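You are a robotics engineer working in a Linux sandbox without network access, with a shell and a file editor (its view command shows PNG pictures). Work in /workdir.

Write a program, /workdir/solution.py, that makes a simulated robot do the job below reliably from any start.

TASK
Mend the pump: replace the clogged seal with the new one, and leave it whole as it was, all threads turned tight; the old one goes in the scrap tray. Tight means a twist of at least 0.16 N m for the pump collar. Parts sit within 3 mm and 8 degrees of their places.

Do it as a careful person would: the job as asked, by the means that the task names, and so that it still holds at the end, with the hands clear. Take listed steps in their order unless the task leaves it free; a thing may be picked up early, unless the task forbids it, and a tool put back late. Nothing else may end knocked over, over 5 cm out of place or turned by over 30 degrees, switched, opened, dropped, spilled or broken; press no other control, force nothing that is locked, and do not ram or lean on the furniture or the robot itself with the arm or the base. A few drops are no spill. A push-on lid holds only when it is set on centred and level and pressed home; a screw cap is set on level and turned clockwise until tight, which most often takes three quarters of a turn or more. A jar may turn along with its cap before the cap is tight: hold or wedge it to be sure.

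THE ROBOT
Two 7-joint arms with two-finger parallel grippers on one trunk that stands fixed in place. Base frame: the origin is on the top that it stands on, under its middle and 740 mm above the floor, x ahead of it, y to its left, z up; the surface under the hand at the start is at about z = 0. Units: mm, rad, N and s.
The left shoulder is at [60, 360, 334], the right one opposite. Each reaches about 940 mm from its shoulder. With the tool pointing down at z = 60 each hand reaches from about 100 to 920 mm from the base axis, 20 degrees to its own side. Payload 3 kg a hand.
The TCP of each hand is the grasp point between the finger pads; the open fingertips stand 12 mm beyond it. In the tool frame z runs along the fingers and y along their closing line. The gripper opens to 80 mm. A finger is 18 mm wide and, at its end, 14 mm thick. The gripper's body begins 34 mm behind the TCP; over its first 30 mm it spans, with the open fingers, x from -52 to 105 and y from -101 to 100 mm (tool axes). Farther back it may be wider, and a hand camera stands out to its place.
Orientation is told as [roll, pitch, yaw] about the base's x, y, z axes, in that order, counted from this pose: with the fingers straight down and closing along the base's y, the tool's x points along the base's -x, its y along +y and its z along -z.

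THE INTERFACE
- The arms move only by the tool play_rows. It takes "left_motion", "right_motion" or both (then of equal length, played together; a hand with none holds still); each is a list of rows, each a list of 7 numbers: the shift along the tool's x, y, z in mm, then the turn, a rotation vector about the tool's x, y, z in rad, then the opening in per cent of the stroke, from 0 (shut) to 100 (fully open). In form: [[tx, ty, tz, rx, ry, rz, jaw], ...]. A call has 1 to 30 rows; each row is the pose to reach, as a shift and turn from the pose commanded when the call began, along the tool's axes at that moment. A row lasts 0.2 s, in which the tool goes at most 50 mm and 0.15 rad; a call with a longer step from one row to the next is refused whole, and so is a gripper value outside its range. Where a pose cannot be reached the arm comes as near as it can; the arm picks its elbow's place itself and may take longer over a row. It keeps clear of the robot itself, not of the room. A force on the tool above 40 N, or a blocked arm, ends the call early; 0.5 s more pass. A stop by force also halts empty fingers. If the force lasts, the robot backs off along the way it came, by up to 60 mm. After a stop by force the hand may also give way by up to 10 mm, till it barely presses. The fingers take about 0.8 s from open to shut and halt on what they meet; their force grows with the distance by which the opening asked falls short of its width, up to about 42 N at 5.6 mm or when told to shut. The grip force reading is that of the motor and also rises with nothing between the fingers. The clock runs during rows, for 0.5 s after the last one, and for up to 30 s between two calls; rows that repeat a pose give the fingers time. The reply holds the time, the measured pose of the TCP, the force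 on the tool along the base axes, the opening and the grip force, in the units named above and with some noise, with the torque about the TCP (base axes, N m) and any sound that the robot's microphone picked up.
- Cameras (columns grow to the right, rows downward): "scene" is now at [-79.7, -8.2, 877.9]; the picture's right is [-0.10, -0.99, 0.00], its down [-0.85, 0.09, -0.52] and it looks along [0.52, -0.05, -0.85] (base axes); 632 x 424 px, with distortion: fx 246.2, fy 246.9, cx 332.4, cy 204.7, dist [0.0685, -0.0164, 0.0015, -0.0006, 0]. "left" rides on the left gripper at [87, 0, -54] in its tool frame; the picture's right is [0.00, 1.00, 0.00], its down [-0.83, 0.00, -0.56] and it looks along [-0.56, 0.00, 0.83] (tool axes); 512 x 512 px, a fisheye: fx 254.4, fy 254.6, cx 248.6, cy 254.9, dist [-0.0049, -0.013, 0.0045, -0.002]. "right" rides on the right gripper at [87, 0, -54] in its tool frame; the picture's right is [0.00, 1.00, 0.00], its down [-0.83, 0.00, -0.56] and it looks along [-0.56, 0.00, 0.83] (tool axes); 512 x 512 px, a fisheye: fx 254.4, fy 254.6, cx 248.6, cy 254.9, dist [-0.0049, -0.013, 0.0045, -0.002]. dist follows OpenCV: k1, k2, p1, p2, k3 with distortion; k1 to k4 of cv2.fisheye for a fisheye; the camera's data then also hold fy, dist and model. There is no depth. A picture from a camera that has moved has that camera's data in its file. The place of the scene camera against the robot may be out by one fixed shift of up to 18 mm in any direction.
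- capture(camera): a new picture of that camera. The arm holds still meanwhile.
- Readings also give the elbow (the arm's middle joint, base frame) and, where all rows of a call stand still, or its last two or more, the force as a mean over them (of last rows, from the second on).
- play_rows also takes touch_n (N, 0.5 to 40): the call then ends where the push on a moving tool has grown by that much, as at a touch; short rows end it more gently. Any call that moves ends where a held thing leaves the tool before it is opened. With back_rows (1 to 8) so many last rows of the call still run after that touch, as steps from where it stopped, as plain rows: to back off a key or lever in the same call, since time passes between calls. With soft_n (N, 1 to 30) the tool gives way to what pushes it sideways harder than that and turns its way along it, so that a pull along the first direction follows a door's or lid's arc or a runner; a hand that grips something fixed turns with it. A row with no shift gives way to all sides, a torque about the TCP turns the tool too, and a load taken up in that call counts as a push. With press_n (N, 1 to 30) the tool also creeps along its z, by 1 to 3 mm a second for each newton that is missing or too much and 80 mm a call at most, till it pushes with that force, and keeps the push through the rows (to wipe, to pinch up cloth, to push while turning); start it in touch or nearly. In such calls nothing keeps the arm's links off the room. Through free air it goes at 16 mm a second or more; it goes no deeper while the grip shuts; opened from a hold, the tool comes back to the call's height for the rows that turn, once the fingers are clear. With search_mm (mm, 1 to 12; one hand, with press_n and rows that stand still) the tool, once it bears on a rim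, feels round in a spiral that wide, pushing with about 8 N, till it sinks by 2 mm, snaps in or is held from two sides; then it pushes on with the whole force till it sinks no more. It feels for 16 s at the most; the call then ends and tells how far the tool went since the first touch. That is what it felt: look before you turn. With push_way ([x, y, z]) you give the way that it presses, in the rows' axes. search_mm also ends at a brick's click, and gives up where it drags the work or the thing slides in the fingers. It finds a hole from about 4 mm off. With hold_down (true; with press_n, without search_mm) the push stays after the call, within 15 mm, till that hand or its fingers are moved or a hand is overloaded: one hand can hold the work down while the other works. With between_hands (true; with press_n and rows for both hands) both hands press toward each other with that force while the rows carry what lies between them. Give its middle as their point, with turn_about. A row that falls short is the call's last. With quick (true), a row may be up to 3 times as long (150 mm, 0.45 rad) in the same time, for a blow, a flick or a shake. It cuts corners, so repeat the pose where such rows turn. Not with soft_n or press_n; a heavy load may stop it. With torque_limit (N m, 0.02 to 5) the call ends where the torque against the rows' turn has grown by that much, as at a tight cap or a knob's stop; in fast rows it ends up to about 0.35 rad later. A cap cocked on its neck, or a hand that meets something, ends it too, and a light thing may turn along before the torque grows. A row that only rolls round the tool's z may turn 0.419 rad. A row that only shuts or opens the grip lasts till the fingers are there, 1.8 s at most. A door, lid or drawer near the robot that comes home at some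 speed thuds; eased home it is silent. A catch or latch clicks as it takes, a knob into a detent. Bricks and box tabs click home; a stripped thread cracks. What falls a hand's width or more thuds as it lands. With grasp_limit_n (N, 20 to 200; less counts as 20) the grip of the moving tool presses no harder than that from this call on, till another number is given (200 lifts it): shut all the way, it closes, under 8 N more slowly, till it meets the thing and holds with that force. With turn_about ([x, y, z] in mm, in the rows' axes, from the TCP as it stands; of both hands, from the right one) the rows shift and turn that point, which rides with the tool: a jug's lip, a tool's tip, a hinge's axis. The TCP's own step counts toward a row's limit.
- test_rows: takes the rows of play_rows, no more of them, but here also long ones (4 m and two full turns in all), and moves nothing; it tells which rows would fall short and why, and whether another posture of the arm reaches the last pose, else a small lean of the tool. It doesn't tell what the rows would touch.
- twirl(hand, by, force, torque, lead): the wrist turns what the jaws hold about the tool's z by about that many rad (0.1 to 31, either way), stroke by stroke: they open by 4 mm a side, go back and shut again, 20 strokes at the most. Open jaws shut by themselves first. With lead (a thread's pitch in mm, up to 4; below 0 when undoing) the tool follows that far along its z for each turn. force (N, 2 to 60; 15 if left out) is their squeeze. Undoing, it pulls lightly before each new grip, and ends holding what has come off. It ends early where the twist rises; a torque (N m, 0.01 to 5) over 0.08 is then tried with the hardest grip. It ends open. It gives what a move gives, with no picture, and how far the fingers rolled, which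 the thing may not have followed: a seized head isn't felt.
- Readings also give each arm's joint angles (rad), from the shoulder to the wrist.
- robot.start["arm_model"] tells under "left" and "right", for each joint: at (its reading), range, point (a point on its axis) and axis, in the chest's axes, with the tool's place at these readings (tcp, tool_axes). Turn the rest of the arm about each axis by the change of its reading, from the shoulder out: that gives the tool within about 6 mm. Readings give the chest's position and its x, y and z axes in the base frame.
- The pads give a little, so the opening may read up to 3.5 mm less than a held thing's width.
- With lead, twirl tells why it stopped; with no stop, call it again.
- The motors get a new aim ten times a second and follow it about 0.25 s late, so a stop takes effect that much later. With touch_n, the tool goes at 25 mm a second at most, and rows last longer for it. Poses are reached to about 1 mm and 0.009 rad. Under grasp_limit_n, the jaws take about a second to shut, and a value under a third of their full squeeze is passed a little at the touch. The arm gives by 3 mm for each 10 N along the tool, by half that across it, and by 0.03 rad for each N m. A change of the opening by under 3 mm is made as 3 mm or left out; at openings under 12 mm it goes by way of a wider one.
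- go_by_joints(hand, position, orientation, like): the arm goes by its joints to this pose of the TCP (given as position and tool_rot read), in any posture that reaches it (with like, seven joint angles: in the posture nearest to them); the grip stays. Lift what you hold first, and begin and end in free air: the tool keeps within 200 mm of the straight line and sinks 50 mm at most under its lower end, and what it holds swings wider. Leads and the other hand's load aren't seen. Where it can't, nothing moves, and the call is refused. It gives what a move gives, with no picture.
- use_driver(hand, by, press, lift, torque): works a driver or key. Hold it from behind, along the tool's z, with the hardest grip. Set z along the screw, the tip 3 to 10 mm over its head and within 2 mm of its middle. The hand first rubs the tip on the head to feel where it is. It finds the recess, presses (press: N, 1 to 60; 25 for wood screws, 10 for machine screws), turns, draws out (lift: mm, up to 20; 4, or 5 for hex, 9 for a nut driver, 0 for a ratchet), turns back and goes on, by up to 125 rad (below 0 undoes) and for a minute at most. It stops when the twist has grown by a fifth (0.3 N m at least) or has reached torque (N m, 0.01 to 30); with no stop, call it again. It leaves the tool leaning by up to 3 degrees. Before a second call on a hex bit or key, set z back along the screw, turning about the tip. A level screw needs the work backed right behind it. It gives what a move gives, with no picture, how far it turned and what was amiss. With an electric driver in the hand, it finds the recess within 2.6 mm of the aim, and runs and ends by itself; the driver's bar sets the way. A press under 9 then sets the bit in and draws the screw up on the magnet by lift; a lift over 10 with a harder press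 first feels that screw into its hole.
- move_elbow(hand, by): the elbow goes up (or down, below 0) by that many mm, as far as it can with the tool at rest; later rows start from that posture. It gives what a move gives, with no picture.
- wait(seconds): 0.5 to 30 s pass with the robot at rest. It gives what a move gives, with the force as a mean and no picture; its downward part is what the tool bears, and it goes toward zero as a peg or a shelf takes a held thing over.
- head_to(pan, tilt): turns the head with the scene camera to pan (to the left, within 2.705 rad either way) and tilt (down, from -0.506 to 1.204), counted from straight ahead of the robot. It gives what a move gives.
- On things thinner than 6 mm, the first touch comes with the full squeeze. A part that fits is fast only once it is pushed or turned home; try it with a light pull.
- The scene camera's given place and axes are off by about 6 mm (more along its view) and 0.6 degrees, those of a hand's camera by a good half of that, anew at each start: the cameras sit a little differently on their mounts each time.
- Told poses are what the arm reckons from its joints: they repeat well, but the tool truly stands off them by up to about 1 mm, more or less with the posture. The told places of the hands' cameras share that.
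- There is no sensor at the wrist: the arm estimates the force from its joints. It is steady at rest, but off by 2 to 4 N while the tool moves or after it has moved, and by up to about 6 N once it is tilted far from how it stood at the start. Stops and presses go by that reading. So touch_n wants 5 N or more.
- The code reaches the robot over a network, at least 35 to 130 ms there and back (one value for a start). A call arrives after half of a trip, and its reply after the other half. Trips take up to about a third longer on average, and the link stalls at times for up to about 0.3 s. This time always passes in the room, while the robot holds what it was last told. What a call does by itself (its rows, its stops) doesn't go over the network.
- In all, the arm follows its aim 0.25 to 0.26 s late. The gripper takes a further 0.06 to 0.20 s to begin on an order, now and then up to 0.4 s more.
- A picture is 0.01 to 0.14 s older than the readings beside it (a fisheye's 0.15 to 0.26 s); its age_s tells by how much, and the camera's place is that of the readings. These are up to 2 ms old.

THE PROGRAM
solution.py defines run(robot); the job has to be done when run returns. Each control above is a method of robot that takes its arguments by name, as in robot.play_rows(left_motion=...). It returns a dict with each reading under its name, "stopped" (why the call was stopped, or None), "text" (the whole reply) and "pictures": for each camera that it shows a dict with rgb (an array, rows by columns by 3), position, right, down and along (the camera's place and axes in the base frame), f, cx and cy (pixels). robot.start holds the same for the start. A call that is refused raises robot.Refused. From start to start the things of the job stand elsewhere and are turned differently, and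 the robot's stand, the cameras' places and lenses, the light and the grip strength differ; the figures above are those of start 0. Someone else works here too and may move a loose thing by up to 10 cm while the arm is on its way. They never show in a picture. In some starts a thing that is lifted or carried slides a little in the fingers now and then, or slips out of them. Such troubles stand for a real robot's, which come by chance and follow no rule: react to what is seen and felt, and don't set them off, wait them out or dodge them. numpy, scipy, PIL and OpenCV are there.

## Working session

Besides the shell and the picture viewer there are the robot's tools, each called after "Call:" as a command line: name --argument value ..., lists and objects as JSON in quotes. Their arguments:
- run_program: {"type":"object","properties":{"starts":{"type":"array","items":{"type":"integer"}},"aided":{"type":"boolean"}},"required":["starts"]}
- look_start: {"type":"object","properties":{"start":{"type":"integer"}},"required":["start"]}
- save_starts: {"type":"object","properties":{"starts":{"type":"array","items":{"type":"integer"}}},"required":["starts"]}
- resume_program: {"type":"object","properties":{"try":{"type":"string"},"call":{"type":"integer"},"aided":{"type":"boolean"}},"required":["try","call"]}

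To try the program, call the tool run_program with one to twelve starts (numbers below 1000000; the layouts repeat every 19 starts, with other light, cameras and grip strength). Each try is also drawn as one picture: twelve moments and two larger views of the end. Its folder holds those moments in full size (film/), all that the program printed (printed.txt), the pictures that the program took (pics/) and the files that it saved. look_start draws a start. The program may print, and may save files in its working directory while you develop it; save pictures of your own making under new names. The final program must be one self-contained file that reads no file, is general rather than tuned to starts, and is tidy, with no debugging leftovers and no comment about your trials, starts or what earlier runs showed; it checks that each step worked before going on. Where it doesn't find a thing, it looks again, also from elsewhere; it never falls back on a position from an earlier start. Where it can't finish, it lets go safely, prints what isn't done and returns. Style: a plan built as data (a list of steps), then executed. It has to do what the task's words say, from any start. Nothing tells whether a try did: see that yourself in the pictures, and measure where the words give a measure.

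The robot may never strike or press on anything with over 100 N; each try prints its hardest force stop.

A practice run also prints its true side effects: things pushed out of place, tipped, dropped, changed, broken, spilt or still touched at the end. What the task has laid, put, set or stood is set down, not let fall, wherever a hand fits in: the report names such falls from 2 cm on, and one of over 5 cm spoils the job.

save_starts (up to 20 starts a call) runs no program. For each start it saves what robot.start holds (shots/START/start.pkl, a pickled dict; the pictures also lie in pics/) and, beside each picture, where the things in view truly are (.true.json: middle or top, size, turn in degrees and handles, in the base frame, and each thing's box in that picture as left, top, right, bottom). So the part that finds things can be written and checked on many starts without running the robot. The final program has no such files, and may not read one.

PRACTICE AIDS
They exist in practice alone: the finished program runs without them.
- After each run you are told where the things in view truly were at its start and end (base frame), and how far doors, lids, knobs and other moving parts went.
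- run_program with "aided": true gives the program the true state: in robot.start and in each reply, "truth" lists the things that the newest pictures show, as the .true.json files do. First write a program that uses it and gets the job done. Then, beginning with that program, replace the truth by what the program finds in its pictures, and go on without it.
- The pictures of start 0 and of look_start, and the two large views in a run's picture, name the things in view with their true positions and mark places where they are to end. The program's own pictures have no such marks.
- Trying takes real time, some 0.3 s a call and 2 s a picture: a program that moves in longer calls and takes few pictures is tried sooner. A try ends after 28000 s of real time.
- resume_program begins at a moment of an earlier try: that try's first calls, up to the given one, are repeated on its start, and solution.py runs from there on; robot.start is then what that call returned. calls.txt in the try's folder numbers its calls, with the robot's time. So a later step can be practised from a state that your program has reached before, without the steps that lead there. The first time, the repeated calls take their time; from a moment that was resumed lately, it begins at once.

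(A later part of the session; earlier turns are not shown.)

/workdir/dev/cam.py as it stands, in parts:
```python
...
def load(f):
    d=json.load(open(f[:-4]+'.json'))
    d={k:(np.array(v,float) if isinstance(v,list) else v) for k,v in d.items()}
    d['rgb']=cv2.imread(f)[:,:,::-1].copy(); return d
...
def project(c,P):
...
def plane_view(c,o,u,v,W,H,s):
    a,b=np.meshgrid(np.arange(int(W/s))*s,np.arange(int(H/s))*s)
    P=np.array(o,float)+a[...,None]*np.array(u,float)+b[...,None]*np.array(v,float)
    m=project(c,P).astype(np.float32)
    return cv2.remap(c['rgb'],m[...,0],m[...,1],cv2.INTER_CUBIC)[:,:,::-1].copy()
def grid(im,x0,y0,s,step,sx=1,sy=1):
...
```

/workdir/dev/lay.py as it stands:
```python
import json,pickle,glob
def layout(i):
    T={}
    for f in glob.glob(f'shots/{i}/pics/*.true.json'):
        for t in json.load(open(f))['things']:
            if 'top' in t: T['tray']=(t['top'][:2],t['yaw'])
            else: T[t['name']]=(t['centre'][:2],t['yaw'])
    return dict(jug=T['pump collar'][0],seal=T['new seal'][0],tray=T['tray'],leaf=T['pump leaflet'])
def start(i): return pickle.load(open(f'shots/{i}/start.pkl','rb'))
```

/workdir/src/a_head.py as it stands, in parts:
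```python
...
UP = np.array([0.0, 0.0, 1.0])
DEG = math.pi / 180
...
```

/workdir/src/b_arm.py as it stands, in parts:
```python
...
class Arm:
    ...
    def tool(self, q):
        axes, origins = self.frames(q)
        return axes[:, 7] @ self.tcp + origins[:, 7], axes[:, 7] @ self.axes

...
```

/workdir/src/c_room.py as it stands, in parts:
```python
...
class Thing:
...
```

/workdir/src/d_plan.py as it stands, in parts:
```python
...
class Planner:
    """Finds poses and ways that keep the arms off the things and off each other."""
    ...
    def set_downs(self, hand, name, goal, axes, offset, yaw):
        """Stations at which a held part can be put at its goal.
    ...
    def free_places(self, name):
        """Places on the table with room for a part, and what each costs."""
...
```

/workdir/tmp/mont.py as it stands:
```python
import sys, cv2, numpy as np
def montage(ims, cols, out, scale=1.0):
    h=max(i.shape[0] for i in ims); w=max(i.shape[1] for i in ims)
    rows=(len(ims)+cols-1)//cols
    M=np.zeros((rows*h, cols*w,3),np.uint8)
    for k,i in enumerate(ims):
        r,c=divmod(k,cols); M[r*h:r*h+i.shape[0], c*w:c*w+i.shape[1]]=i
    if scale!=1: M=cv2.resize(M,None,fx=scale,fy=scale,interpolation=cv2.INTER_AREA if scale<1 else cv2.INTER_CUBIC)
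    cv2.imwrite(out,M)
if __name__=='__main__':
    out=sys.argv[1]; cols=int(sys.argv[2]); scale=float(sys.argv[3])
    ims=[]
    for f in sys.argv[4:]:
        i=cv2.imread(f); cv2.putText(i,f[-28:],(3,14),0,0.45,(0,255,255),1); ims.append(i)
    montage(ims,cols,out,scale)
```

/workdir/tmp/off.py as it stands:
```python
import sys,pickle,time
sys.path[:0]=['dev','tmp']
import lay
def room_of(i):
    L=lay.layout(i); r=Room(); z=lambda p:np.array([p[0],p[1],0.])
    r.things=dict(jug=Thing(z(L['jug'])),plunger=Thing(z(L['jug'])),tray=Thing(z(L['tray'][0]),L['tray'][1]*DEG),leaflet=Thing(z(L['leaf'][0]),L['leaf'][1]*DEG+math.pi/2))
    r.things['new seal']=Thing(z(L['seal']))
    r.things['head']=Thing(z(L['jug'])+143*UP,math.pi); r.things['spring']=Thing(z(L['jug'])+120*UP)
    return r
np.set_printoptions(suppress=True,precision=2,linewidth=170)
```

```bash
cd /workdir; cat runs/017_start2/printed.txt | head -80 | cut -c1-220; tail -22 runs/017_start2/calls.txt
```

```text
look over the table t=0.0
find the pump t=12.8
pull the head off t=18.2
   posture off by 0.16 [ 1.197 -0.056  0.14   2.457  0.007  0.74   1.075] [ 1.35 -0.06 -0.02  2.46 -0.    0.74  1.08]
   posture off by 0.15 [ 1.199 -0.056  0.138  2.457  0.007  0.74   1.073] [ 1.35 -0.06 -0.02  2.46 -0.    0.74  1.08]
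  holder touches at 89.1 84.92256914616736
  pull 191.8 -1.1 [-3.5, 2.7, 24.9] [210.6 138.9  88.7]
  pull 193.4 -2.9 [-3.4, 2.8, 25.0] [210.6 138.9  88.7]
  pull 193.5 -12.1 [-3.3, 2.8, 25.0] [210.7 138.9  88.7]
  pull 194.1 -18.0 [-2.1, 2.8, 25.1] [211.1 139.   88.6]
  pull 197.3 -16.9 [-2.0, 2.9, 25.0] [211.3 139.   88.6]
   | play_rows heard: pop
  pull 204.4 -0.9 [-3.4, 2.4, 25.1] [210.5 138.8  88.7]
set the head aside t=75.4
set the spring aside t=85.1
   posture off by 0.47 [ 1.223 -0.019  0.098  2.683  0.084  0.469 -0.944] [ 0.76 -0.02  0.57  2.68  0.11  0.47 -0.96]
unscrew the collar t=110.3
  turned 4.0001860328766625 [169.9 100.2 122.5] [ 0.796  0.195  0.513  2.489 -0.201  0.492 -2.96 ] [0.0, -0.7, 1.0]
  turned 8.000367343872067 [169.9 100.2 124.6] [ 0.829  0.187  0.483  2.489 -0.176  0.494 -2.976] [-0.3, -2.7, 0.0]
  turned 12.000551886721714 [169.8  99.8 126.5] [ 0.815  0.182  0.499  2.489 -0.18   0.501 -2.971] [-0.8, -1.0, 0.4]
  turned 16.002732317147256 [169.8 100.2 127.9] [ 0.857  0.173  0.459  2.492 -0.15   0.497 -2.993] [1.0, -1.2, 0.7]
  turned 20.0119185377766 [169.8 100.1 130. ] [ 0.85   0.168  0.468  2.491 -0.159  0.504 -2.988] [-0.7, -0.6, -2.3]
  pull test 7.199999999999989 -1.4 None
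set the collar aside t=185.4
   | go_by_joints stops so far: 1, the hardest at 40 N
   | go_by_joints stopped (right hand): the force on the tool passed its limit at 40 N (the readings are from after the stop); the commanded pose is now the measured one
set the collar aside: the right arm was stopped on its way: stopped (right hand): the force on the tool passed its limit at 40 N (the readings are from after the stop); the commanded pose is now the measured one
   | wait stops so far: 2, the hardest at 40 N
   | wait stopped (right hand): the force on the tool passed its limit at 40 N (the readings are from after the stop); the commanded pose is now the measured one
    left pump barrel [170.0, 100.0, 64.0] -89.0 0 [20.0, 107.0]
    left pump plunger [170.0, 100.0, 105.0] -90.0 0 [58.0, 152.0]
    left new seal [245.0, -29.0, 8.0] -154.0 0 [0.0, 16.0]
    left pump spring [165.0, -30.0, 11.0] -101.0 0 [0.0, 22.0]
    left pump collar [408.0, -287.0, 91.0] -158.0 1 [70.0, 111.0]
    left pump head [232.0, 254.0, 11.0] 20.0 0 [0.0, 22.0]
    left clogged seal [170.0, 100.0, 109.0] -88.0 0 [101.0, 117.0]
    left scrap tray [205.0, -137.0, 13.0] 97.0 0 [0.0, 25.0]
   | wait stops so far: 2, the hardest at 40 N
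    right pump barrel [170.0, 100.0, 64.0] -89.0 0 [20.0, 107.0]
    right new seal [245.0, -29.0, 8.0] -154.0 0 [0.0, 16.0]
    right pump spring [165.0, -30.0, 11.0] -101.0 0 [0.0, 22.0]
    right pump collar [408.0, -287.0, 91.0] -158.0 1 [70.0, 111.0]
    right pump head [232.0, 254.0, 11.0] 20.0 0 [0.0, 22.0]
    right clogged seal [170.0, 100.0, 109.0] -88.0 0 [101.0, 117.0]
    right scrap tray [205.0, -137.0, 13.0] 97.0 0 [0.0, 25.0]
   | wait stops so far: 2, the hardest at 40 N
    scene pump barrel [170.0, 100.0, 64.0] -89.0 0 [20.0, 107.0]
    scene pump plunger [170.0, 100.0, 105.0] -90.0 0 [58.0, 152.0]
    scene new seal [245.0, -29.0, 8.0] -154.0 0 [0.0, 16.0]
    scene pump spring [165.0, -30.0, 11.0] -101.0 0 [0.0, 22.0]
    scene pump collar [408.0, -287.0, 91.0] -158.0 1 [70.0, 111.0]
    scene pump head [232.0, 254.0, 11.0] 20.0 0 [0.0, 22.0]
    scene clogged seal [170.0, 100.0, 109.0] -88.0 0 [101.0, 117.0]
    scene scrap tray [205.0, -137.0, 13.0] 97.0 0 [0.0, 25.0]
78 147.6 s play_rows
79 149.3 s play_rows
80 155.7 s play_rows
81 156.7 s play_rows
82 159.5 s play_rows
83 161.6 s play_rows
84 168.1 s play_rows
85 169.1 s play_rows
86 171.9 s play_rows
87 173.6 s play_rows
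88 180.0 s play_rows
89 182.4 s play_rows
90 185.4 s play_rows
91 187.4 s go_by_joints
92 189.7 s go_by_joints
93 191.0 s go_by_joints
94 191.7 s wait
95 191.8 s capture
96 192.8 s wait
97 192.9 s capture
98 194.0 s wait
99 194.1 s capture
```

View /workdir/runs/017_start2/film.png

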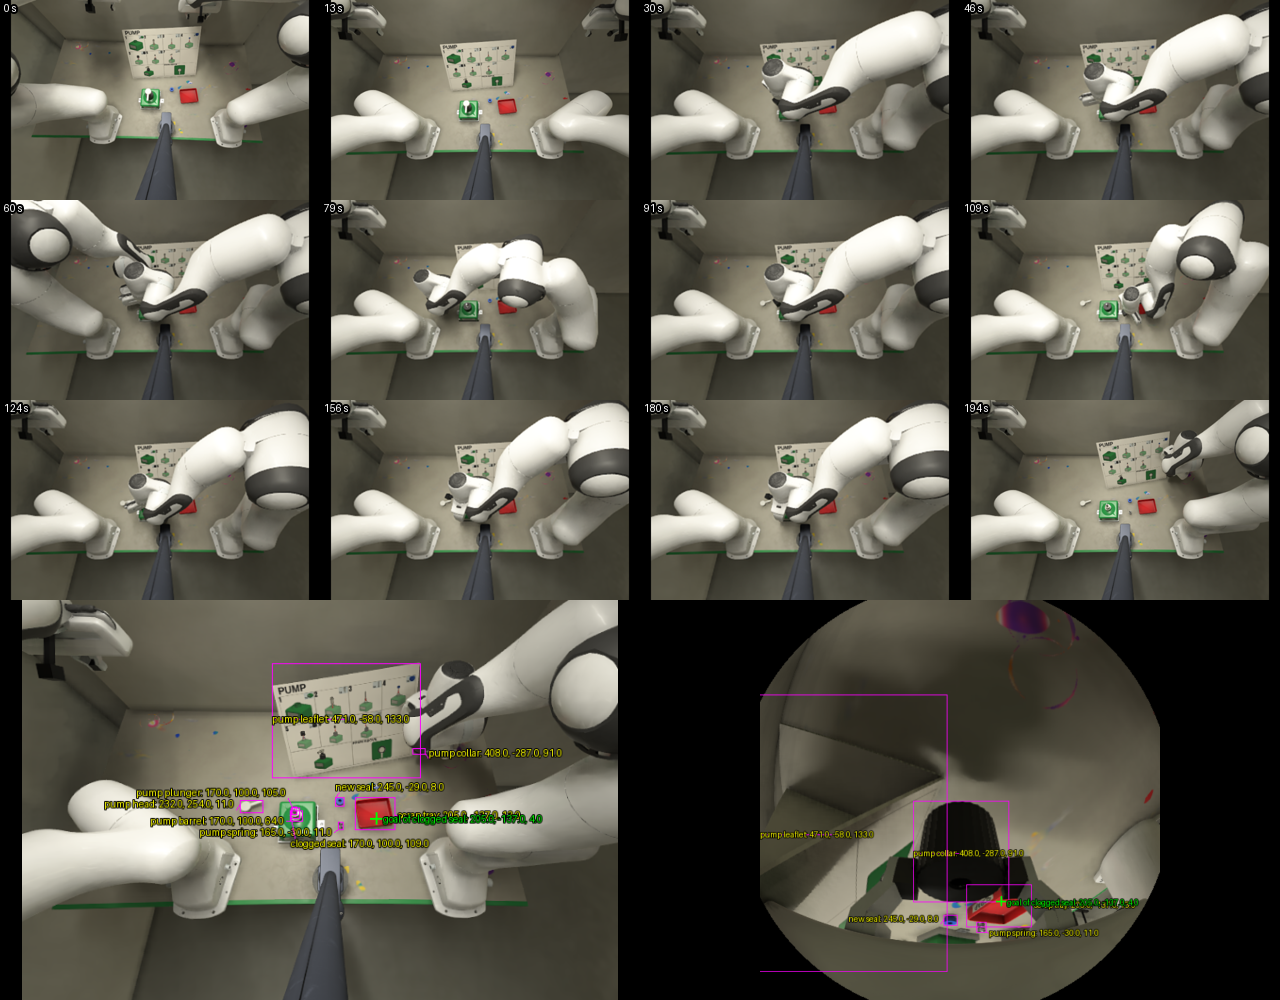

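```bash
cd /workdir; ls runs/017_start2/film; python3 tmp/mont.py tmp/m1.png 3 0.8 runs/017_start2/film/*.png
```

```text
00_0s.png
01_13s.png
02_30s.png
03_46s.png
04_60s.png
05_79s.png
06_91s.png
07_109s.png
08_124s.png
09_156s.png
10_180s.png
11_194s.png
```

View /workdir/tmp/m1.png

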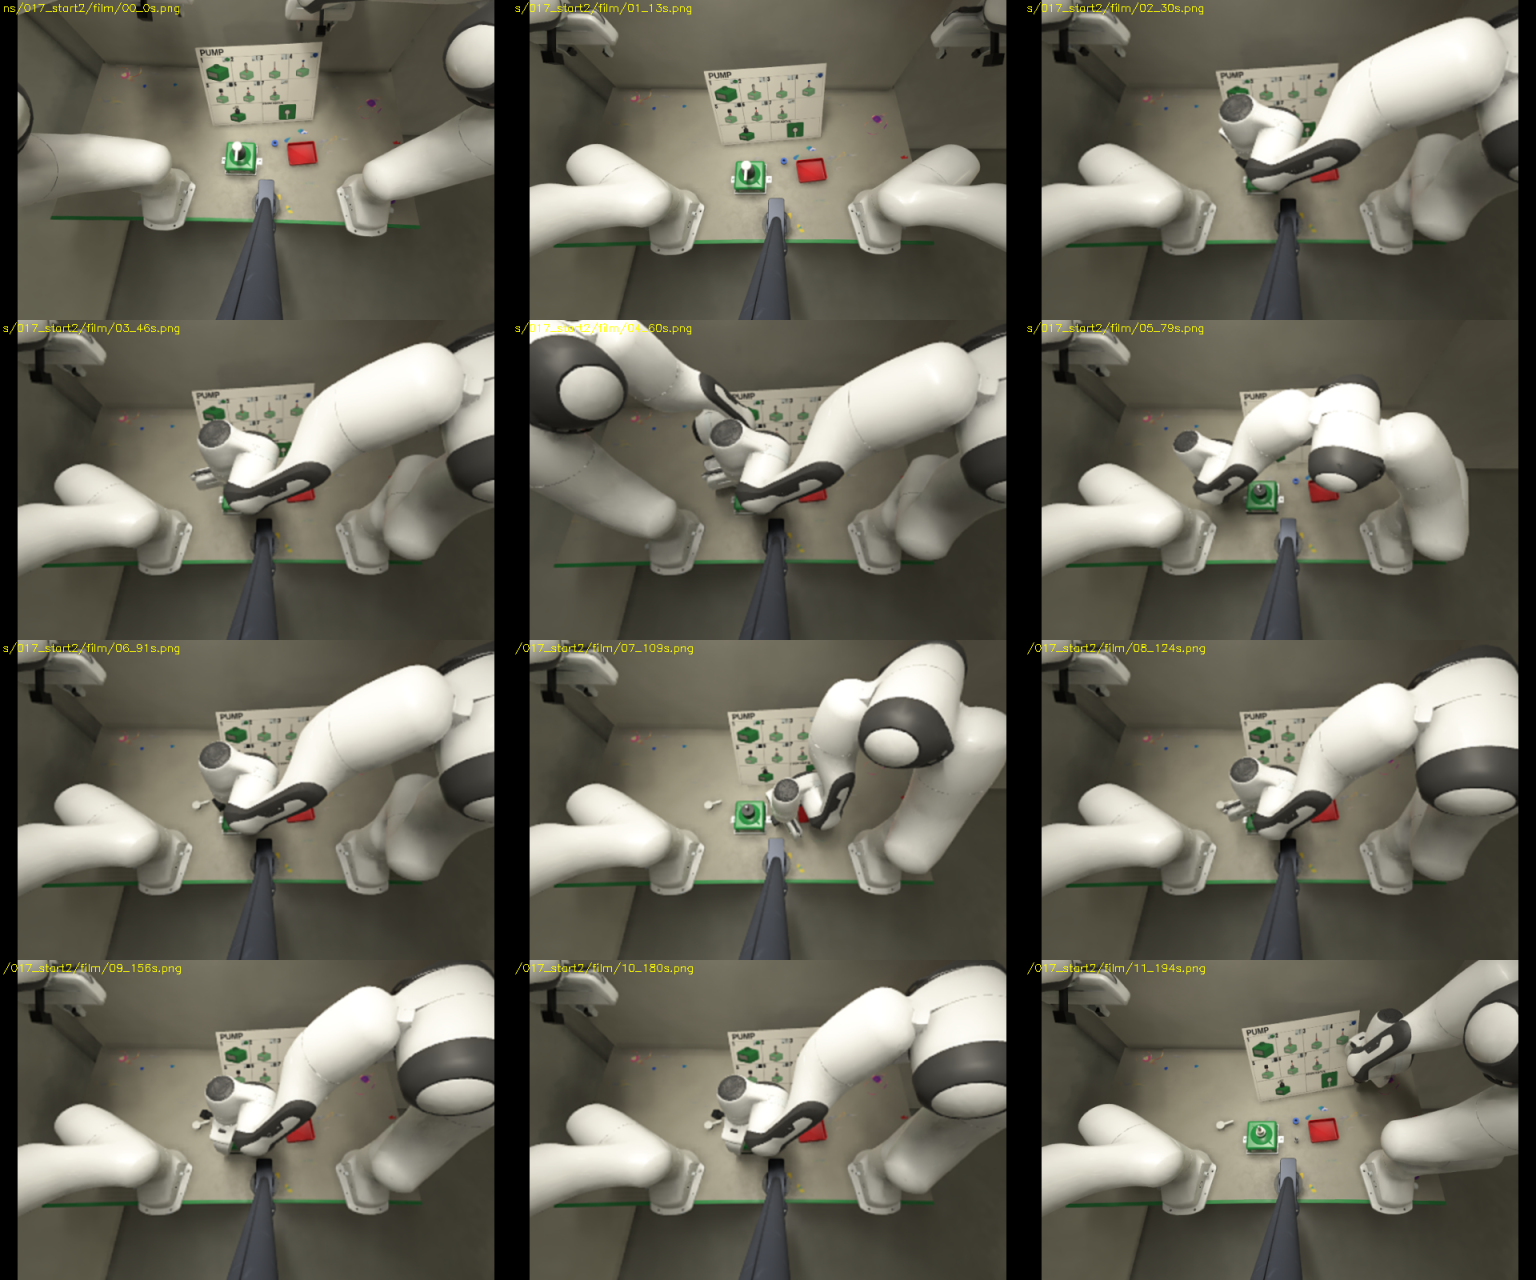

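```bash
cd /workdir; export OMP_NUM_THREADS=1; cat > tmp/t10.py <<'E'
exec(''.join(open(f).read() for f in ('src/a_head.py','src/b_arm.py','src/c_room.py','src/d_plan.py','tmp/off.py')))
def ang(R):
    return np.round(Rotation.from_matrix(R*[1,-1,-1]).as_euler('yxz')[[2,0,1]]/DEG)
s=lay.start(2); room=room_of(2); P=Planner(s,room)
room.things['head']=Thing(np.array([226,270,0.]),-70*DEG); room.things['spring']=Thing(np.array([165,-30,0.]))
room.things['old seal']=Thing(np.array([170,100,101.]))
q=np.array([0.85,0.168,0.468,2.491,-0.159,0.504,-2.988])
p,R=P.arms['right'].tool(q[None]); print(p,ang(R[0]))
pl,c=P.free_places('collar'); print(len(pl)); print(np.c_[pl,c][:40])
e=P.set_downs('right','collar','table',R[0],41*UP,0)
print(len(e))
for st in e[:30]: print(st.point,ang(st.axes),round(st.cost),st.path[0])
E
python3 tmp/t10.py
```

```text
[[169.62 100.16 129.81]] [74. -0. -0.]
91
[[ 105.    -60.      0.     24.87]
 [  90.    -90.      0.     25.12]
 [  90.   -105.      0.     25.76]
 [  90.    -75.      0.     26.13]
 [  90.   -120.      0.     26.32]
 [  90.   -135.      0.     26.89]
 [  90.   -150.      0.     27.46]
 [  90.   -165.      0.     28.05]
 [  90.   -180.      0.     28.64]
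 [ 300.    300.      0.     28.72]
 [ 315.    300.      0.     30.3 ]
 [ 330.    300.      0.     31.5 ]
 [ 105.   -150.      0.     32.08]
 [ 285.   -270.      0.     32.29]
 [ 240.   -285.      0.     32.61]
 [  90.   -195.      0.     32.62]
 [ 300.   -270.      0.     32.68]
 [ 105.   -165.      0.     32.68]
 [ 345.    300.      0.     32.74]
 [ 270.   -270.      0.     32.77]
 [ 255.   -285.      0.     32.86]
 [ 225.   -285.      0.     32.89]
 [ 255.   -270.      0.     33.1 ]
 [ 270.   -285.      0.     33.15]
 [ 105.   -180.      0.     33.29]
 [ 240.   -270.      0.     33.46]
 [ 285.   -285.      0.     33.48]
 [ 240.   -300.      0.     33.84]
 [ 225.   -270.      0.     33.86]
 [ 300.   -285.      0.     33.86]
 [ 105.   -195.      0.     33.9 ]
 [ 255.   -300.      0.     34.08]
 [ 225.   -300.      0.     34.13]
 [ 315.   -285.      0.     34.28]
 [ 270.   -300.      0.     34.36]
 [ 300.   -255.      0.     34.5 ]
 [ 315.   -270.      0.     34.62]
 [ 285.   -300.      0.     34.68]
 [ 330.   -285.      0.     34.74]
 [ 300.   -300.      0.     35.05]]
241
[  90. -165.   41.] [44. -0. -0.] 36 [ 1.48  0.21  0.27  2.89  2.28 -0.07  1.83]
[  90. -150.   41.] [44. -0. -0.] 37 [ 1.35  0.23  0.39  2.86  2.23 -0.11  1.87]
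[ 255. -285.   41.] [ 4. -0. -0.] 39 [ 0.44  0.23 -0.36  2.85 -2.32 -0.11 -0.8 ]
[ 420. -285.   41.] [-126.   -0.   -0.] 39 [ 0.16  0.24  0.03  2.79 -0.07  0.11 -0.69]
[ 420. -285.   41.] [-106.   -0.   -0.] 39 [ 0.14  0.24  0.04  2.79 -0.1   0.11 -1.02]
[ 420. -285.   41.] [-76.  -0.  -0.] 39 [ 0.28  0.24 -0.05  2.79  0.1   0.11 -1.68]
[ 405. -285.   41.] [-86.  -0.  -0.] 39 [ 0.28  0.22 -0.04  2.83  0.09  0.09 -1.5 ]
[  90. -165.   41.] [134.  -0.  -0.] 40 [ 1.4   0.22 -0.27  2.87 -2.39 -0.09 -1.97]
[ 270. -285.   41.] [-96.  -0.  -0.] 40 [ 0.13  0.25  0.53  2.87  2.04 -0.14 -2.87]
[  90. -165.   41.] [154.  -0.  -0.] 40 [ 1.49  0.2   0.27  2.91  2.24 -0.07 -0.04]
[ 105. -150.   41.] [-156.   -0.   -0.] 40 [ 1.23  0.24  0.43  2.86  2.19 -0.12 -0.96]
[ 405. -285.   41.] [-96.  -0.  -0.] 40 [ 0.47  0.23 -0.16  2.82  0.36  0.1  -1.52]
[ 420. -300.   41.] [-126.   -0.   -0.] 40 [ 0.27  0.24 -0.07  2.8   0.14  0.11 -0.89]
[ 270. -285.   41.] [-126.   -0.   -0.] 41 [ 0.12  0.24  0.55  2.88  1.99 -0.14 -2.28]
[ 420. -285.   41.] [-66.  -0.  -0.] 41 [ 0.62  0.27 -0.28  2.76  0.53  0.14 -2.18]
[ 405. -285.   41.] [-106.   -0.   -0.] 41 [-0.2   0.25  0.27  2.8  -0.58  0.12 -0.66]
[ 105. -150.   41.] [-46.  -0.  -0.] 41 [ 1.27  0.21  0.44  2.91  2.   -0.1  -2.65]
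[ 255. -285.   41.] [74. -0. -0.] 41 [ 0.35  0.21  0.36  2.89  2.14 -0.09  0.4 ]
[ 420. -300.   41.] [-56.  -0.  -0.] 41 [ 0.41  0.25 -0.16  2.79  0.33  0.12 -2.25]
[ 240. -270.   41.] [154.  -0.  -0.] 41 [ 0.45  0.21  0.33  2.88  2.27 -0.09 -1.05]
[ 240. -285.   41.] [-116.   -0.   -0.] 41 [ 0.45  0.2   0.28  2.9   2.28 -0.07 -2.68]
[ 390. -285.   41.] [-136.   -0.   -0.] 41 [ 0.19  0.21  0.02  2.88 -0.05  0.06 -0.51]
[  90. -165.   41.] [-76.  -0.  -0.] 41 [ 1.42  0.22  0.3   2.87  2.34 -0.09 -2.45]
[ 405. -300.   41.] [114.  -0.  -0.] 41 [ 0.07  0.22  0.06  2.84 -0.15  0.08  1.43]
[ 420. -300.   41.] [134.  -0.  -0.] 41 [-0.16  0.25  0.22  2.78 -0.44  0.12  1.28]
[ 255. -270.   41.] [94. -0. -0.] 41 [ 0.36  0.21  0.41  2.9   2.04 -0.1   0.22]
[ 255. -285.   41.] [174.  -0.  -0.] 41 [ 0.33  0.21  0.38  2.9   2.1  -0.09 -1.29]
[  90. -150.   41.] [-176.   -0.   -0.] 41 [ 1.37  0.21  0.4   2.9   2.07 -0.09 -0.39]
[  90. -150.   41.] [-156.   -0.   -0.] 41 [ 1.36  0.21  0.41  2.9   2.07 -0.1  -0.74]
[ 240. -285.   41.] [-106.   -0.   -0.] 41 [ 0.46  0.2   0.27  2.9   2.26 -0.07 -2.83]
```

Call:
save_starts --starts '[19,20,21,22,23,24,25,26,27,28,29,30,31,32,33,34,35,36,37,38]'

```text
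shots/19: start.pkl, pics/000_scene.true.json, pics/000_right.true.json, pics/000_left.true.json
shots/20: start.pkl, pics/000_scene.true.json, pics/000_right.true.json, pics/000_left.true.json
shots/21: start.pkl, pics/000_scene.true.json, pics/000_right.true.json, pics/000_left.true.json
shots/22: start.pkl, pics/000_scene.true.json, pics/000_right.true.json, pics/000_left.true.json
shots/23: start.pkl, pics/000_scene.true.json, pics/000_right.true.json, pics/000_left.true.json
shots/24: start.pkl, pics/000_scene.true.json, pics/000_right.true.json, pics/000_left.true.json
shots/25: start.pkl, pics/000_scene.true.json, pics/000_right.true.json, pics/000_left.true.json
shots/26: start.pkl, pics/000_scene.true.json, pics/000_right.true.json, pics/000_left.true.json
shots/27: start.pkl, pics/000_scene.true.json, pics/000_right.true.json, pics/000_left.true.json
shots/28: start.pkl, pics/000_scene.true.json, pics/000_right.true.json, pics/000_left.true.json
shots/29: start.pkl, pics/000_scene.true.json, pics/000_right.true.json, pics/000_left.true.json
shots/30: start.pkl, pics/000_scene.true.json, pics/000_right.true.json, pics/000_left.true.json
shots/31: start.pkl, pics/000_scene.true.json, pics/000_right.true.json, pics/000_left.true.json
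shots/32: start.pkl, pics/000_scene.true.json, pics/000_right.true.json, pics/000_left.true.json
shots/33: start.pkl, pics/000_scene.true.json, pics/000_right.true.json, pics/000_left.true.json
shots/34: start.pkl, pics/000_scene.true.json, pics/000_right.true.json, pics/000_left.true.json
shots/35: start.pkl, pics/000_scene.true.json, pics/000_right.true.json, pics/000_left.true.json
shots/36: start.pkl, pics/000_scene.true.json, pics/000_right.true.json, pics/000_left.true.json
shots/37: start.pkl, pics/000_scene.true.json, pics/000_right.true.json, pics/000_left.true.json
shots/38: start.pkl, pics/000_scene.true.json, pics/000_right.true.json, pics/000_left.true.json
```

```bash
cd /workdir; python3 tmp/mont.py tmp/m1.png 4 0.75 $(for i in $(seq 19 38); do echo shots/$i/pics/000_scene.png; done)
```

```text
(no output)
```

View /workdir/tmp/m1.png

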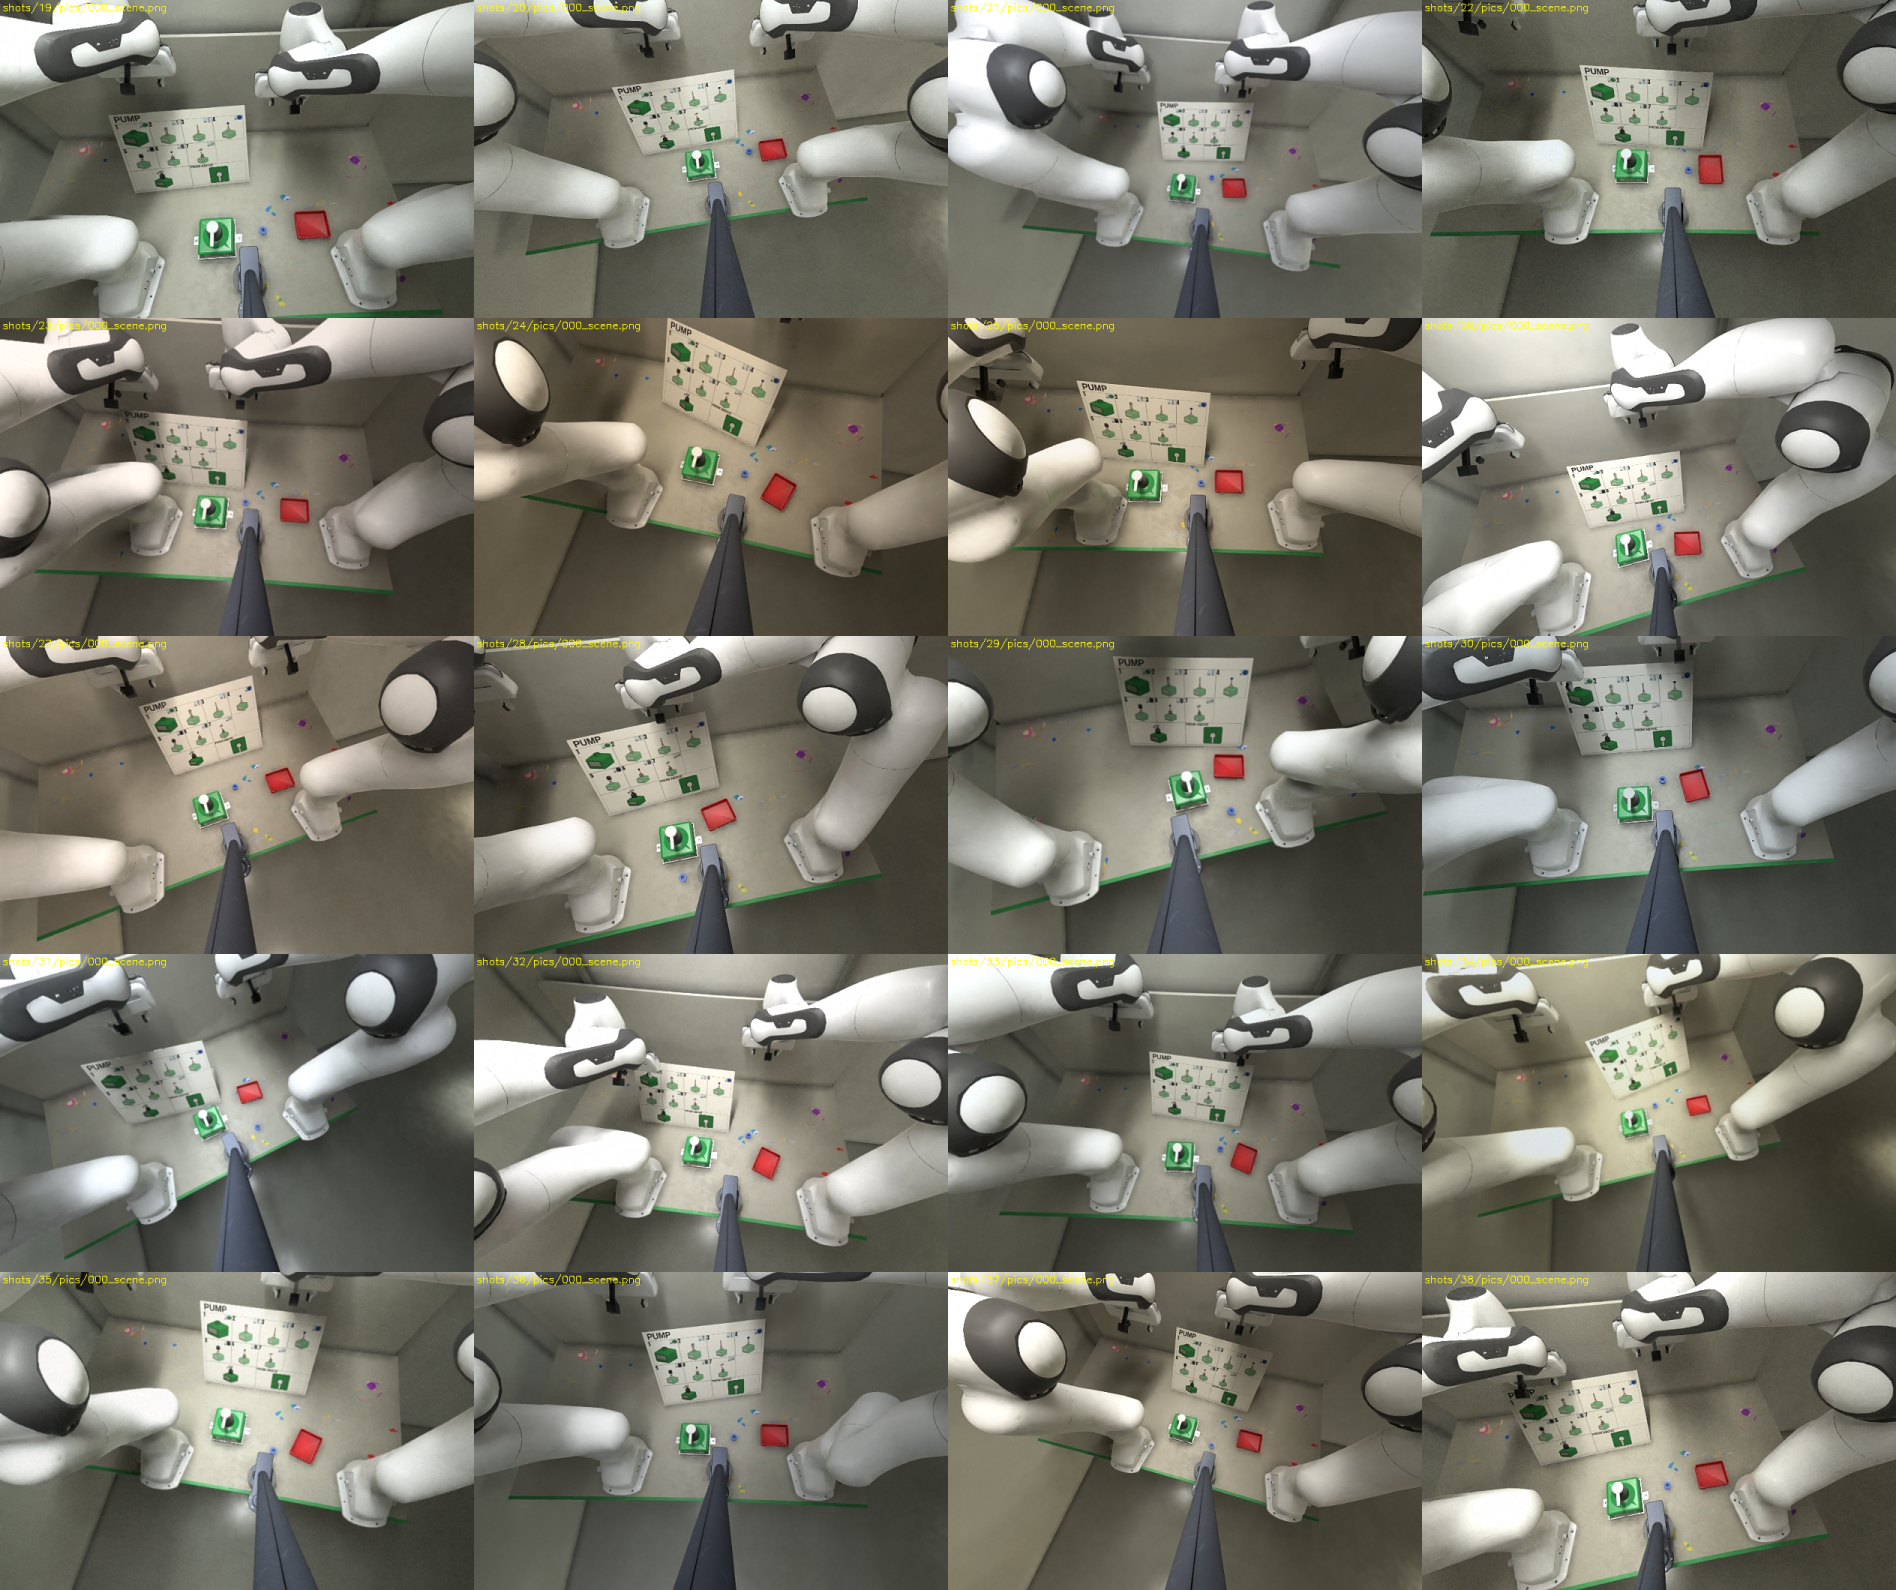

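```bash
cd /workdir; export OMP_NUM_THREADS=1; cat > tmp/v1.py <<'E'
import sys,json,numpy as np,cv2
sys.path[:0]=['dev','tmp']
import cam,lay
from mont import montage
ims=[]
for i in range(39):
    c=cam.load(f'shots/{i}/pics/000_scene.png'); L=lay.layout(i); p,y=L['leaf']; y=np.radians(y+90)
    f=np.array([np.cos(y),np.sin(y),0]); l=np.array([-np.sin(y),np.cos(y),0]); up=f*193+np.array([0,0,265]); H=np.linalg.norm(up); up/=H
    o=np.array([*p,0])-96.5*f+up*(H+30)+l*240
    im=cam.plane_view(c,o,-l,-up,480,H+60,1.0); ims.append(im)
ref=cv2.cvtColor(ims[0],cv2.COLOR_BGR2GRAY).astype(np.float32)
al=[];sh=[]
for im in ims:
    g=cv2.cvtColor(im,cv2.COLOR_BGR2GRAY).astype(np.float32)
    r=cv2.matchTemplate(g,ref[40:-40,40:-40],cv2.TM_CCOEFF_NORMED); _,m,_,loc=cv2.minMaxLoc(r); sh.append((loc[0]-40,loc[1]-40))
sh=np.array(sh); print(sh.T); mean=sh.mean(0)
for im,s in zip(ims,sh):
    d=s-mean; al.append(cv2.warpAffine(im,np.float32([[1,0,-d[0]],[0,1,-d[1]]]),im.shape[1::-1]))
avg=np.median(al,0).astype(np.uint8); np.save('tmp/leaf.npy',avg)
big=cv2.resize(avg,None,fx=2,fy=2,interpolation=cv2.INTER_CUBIC)
cam.grid(big,240,H+30,0.5,50,-1,-1)
b,g,r=np.moveaxis(avg.astype(float),-1,0); gr=np.clip((g-(r+b)/2)/(r+g+b+30)*900,0,255).astype(np.uint8)
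montage([big,cv2.resize(cv2.cvtColor(gr,cv2.COLOR_GRAY2BGR),None,fx=2,fy=2)],2,'tmp/m1.png')
print(H)
E
python3 tmp/v1.py
```

```text
[[  0  15 -15 -16  -4   0 -10  -4  -7  -2   2   6 -19  -8  -8  -4 -10  15
    1   3  -8   4   0 -19 -17  -5  -3  -2  -1  -3  -7   2 -10  13  -3   7
  -16 -12 -16]
 [  0   6  -9  15  -2 -18   8  23  -1   4 -10   2   0  18  10  15   4  13
  -21  20  15  -2   5   8  14  15  19   8 -13  -3  -5  10   1  12  11  -2
   11   8  -5]]
327.8322741891042
```

View /workdir/tmp/m1.png

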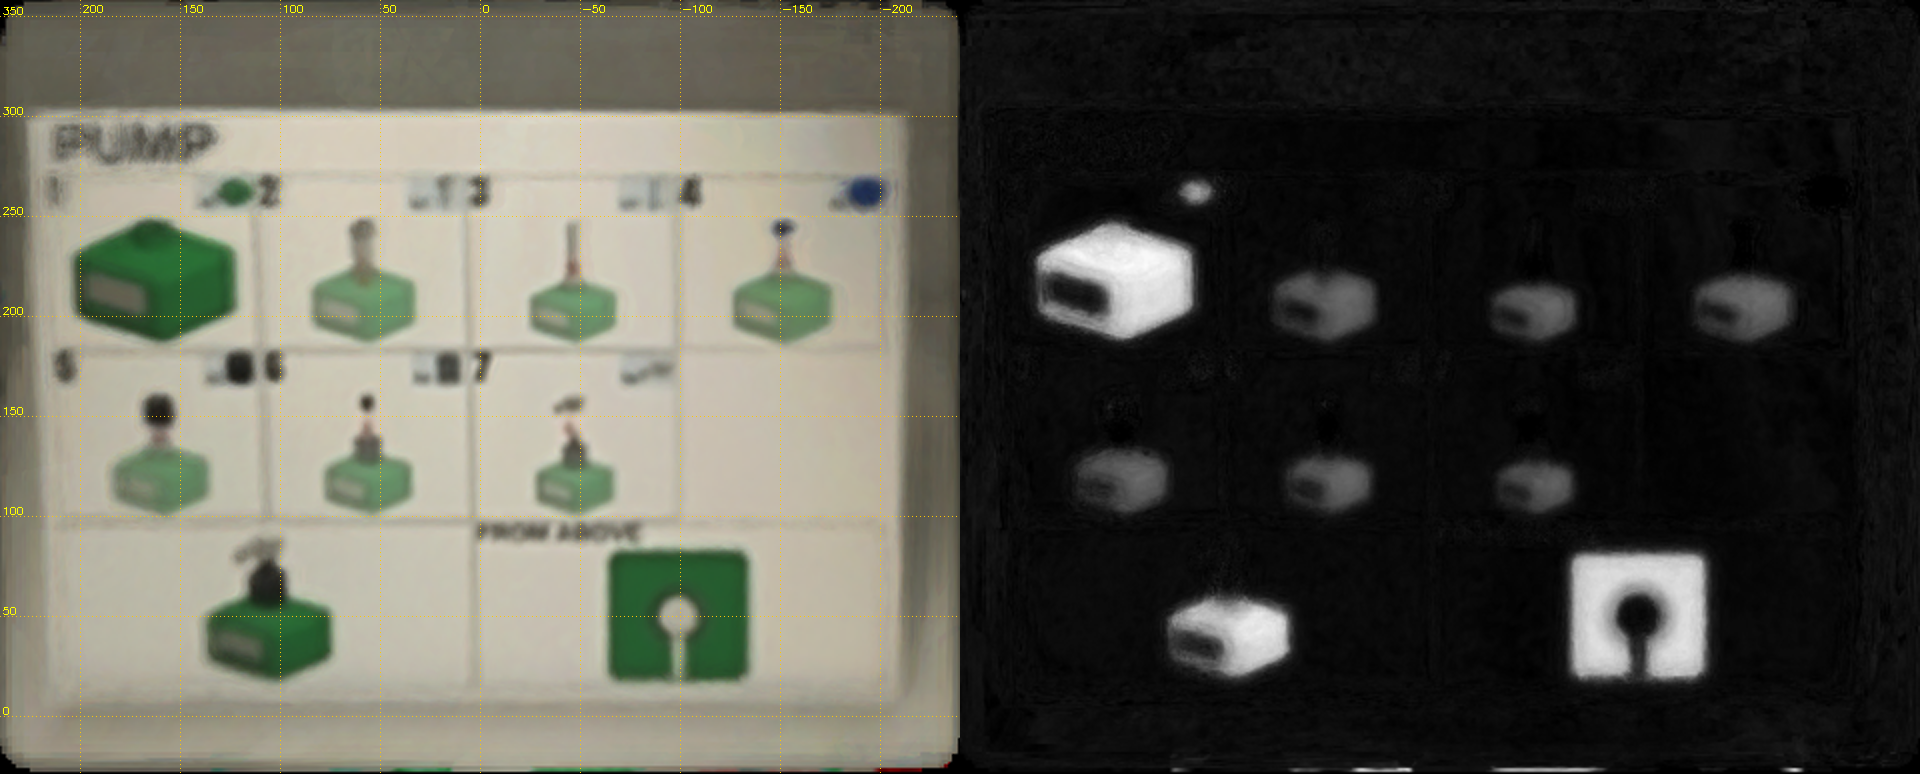

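```bash
cd /workdir; export OMP_NUM_THREADS=1; sed -i 's/up=f\*193+/up=f*D+/; s/^ims=\[\]/ims=[]; D=float(sys.argv[1])/' tmp/v1.py; python3 tmp/v1.py 124; python3 - <<'E'
import json
for t in json.load(open('/workdir/shots/2/pics/000_scene.true.json'))['things']: print(t)
E
python3 - <<'E'
import sys; sys.path[:0]=['/workdir/dev','/workdir/tmp']
import cam,cv2,numpy as np
from mont import montage
ims=[]
for f in ('009_left','012_right'):
    c=cam.load(f'/workdir/runs/016_start2/pics/{f}.png'); im=cv2.resize(c['rgb'][:,:,::-1],None,fx=2,fy=2,interpolation=cv2.INTER_CUBIC)
    y=np.radians(5); fw=np.array([np.cos(y),np.sin(y),0]); l=np.array([-np.sin(y),np.cos(y),0]); o=np.array([434,31,0.])
    for D,col in ((124,(0,0,255)),(193,(255,0,0))):
        P=[o-96.5*fw+s*210*l+t*(fw*D+[0,0,265]) for s,t in ((1,0),(1,1),(-1,1),(-1,0),(1,0))]
        for a,b in zip(P,P[1:]):
            for u,v in cam.project(c,np.linspace(a,b,60)): cv2.circle(im,(int(2*u),int(2*v)),1,col,-1)
    ims.append(im[200:700])
montage(ims,2,'/workdir/tmp/m2.png')
E
```

```text
[[  0  11 -21 -18   1   6  -7  -8 -14  -5  -2   2 -15  -5 -10 -13 -13   8
   -2   2 -12  -3  -2 -14 -13  -4  -6  -9  -4  -8 -10   5  -6   9 -12   3
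  -22 -15 -15]
 [  0   5  -9  15  -9 -22   3  23   2   4  -9   3  -2  17  10  17   6  14
  -20  21  16  -3   3   3  15  13  17  11 -15  -2  -4   9  -1  11  13   0
   11  10  -5]]
292.5764857263823
{'name': 'new seal', 'centre': [245.0, -29.0, 8.0], 'size': [26.0, 26.0, 16.0], 'yaw': -154.0, 'tilt': 0, 'foot_top_z': [0.0, 16.0], 'box': [336, 185, 345, 194]}
{'name': 'pump collar', 'centre': [170.0, 100.0, 100.0], 'size': [43.0, 43.0, 40.0], 'yaw': -90.0, 'tilt': 0, 'foot_top_z': [80.0, 120.0], 'box': [285, 193, 303, 212]}
{'name': 'pump head', 'centre': [152.0, 100.0, 154.0], 'size': [34.0, 69.0, 22.0], 'yaw': -90.0, 'tilt': 0, 'foot_top_z': [143.0, 165.0], 'box': [284, 187, 298, 214]}
{'name': 'scrap tray', 'top': [205.0, -137.0, 4.0], 'size': [100.0, 80.0], 'yaw': 97.0}
{'name': 'pump leaflet', 'centre': [434.0, 31.0, 133.0], 'size': [420.0, 193.0, 265.0], 'yaw': -85.0, 'tilt': 0, 'foot_top_z': [0.0, 265.0], 'box': [235, 55, 404, 167]}
{'name': 'scrap tray', 'centre': [205.0, -137.0, 13.0], 'size': [110.0, 90.0, 25.0], 'yaw': 97.0, 'tilt': 0, 'foot_top_z': [0.0, 25.0], 'box': [357, 187, 398, 220]}
```

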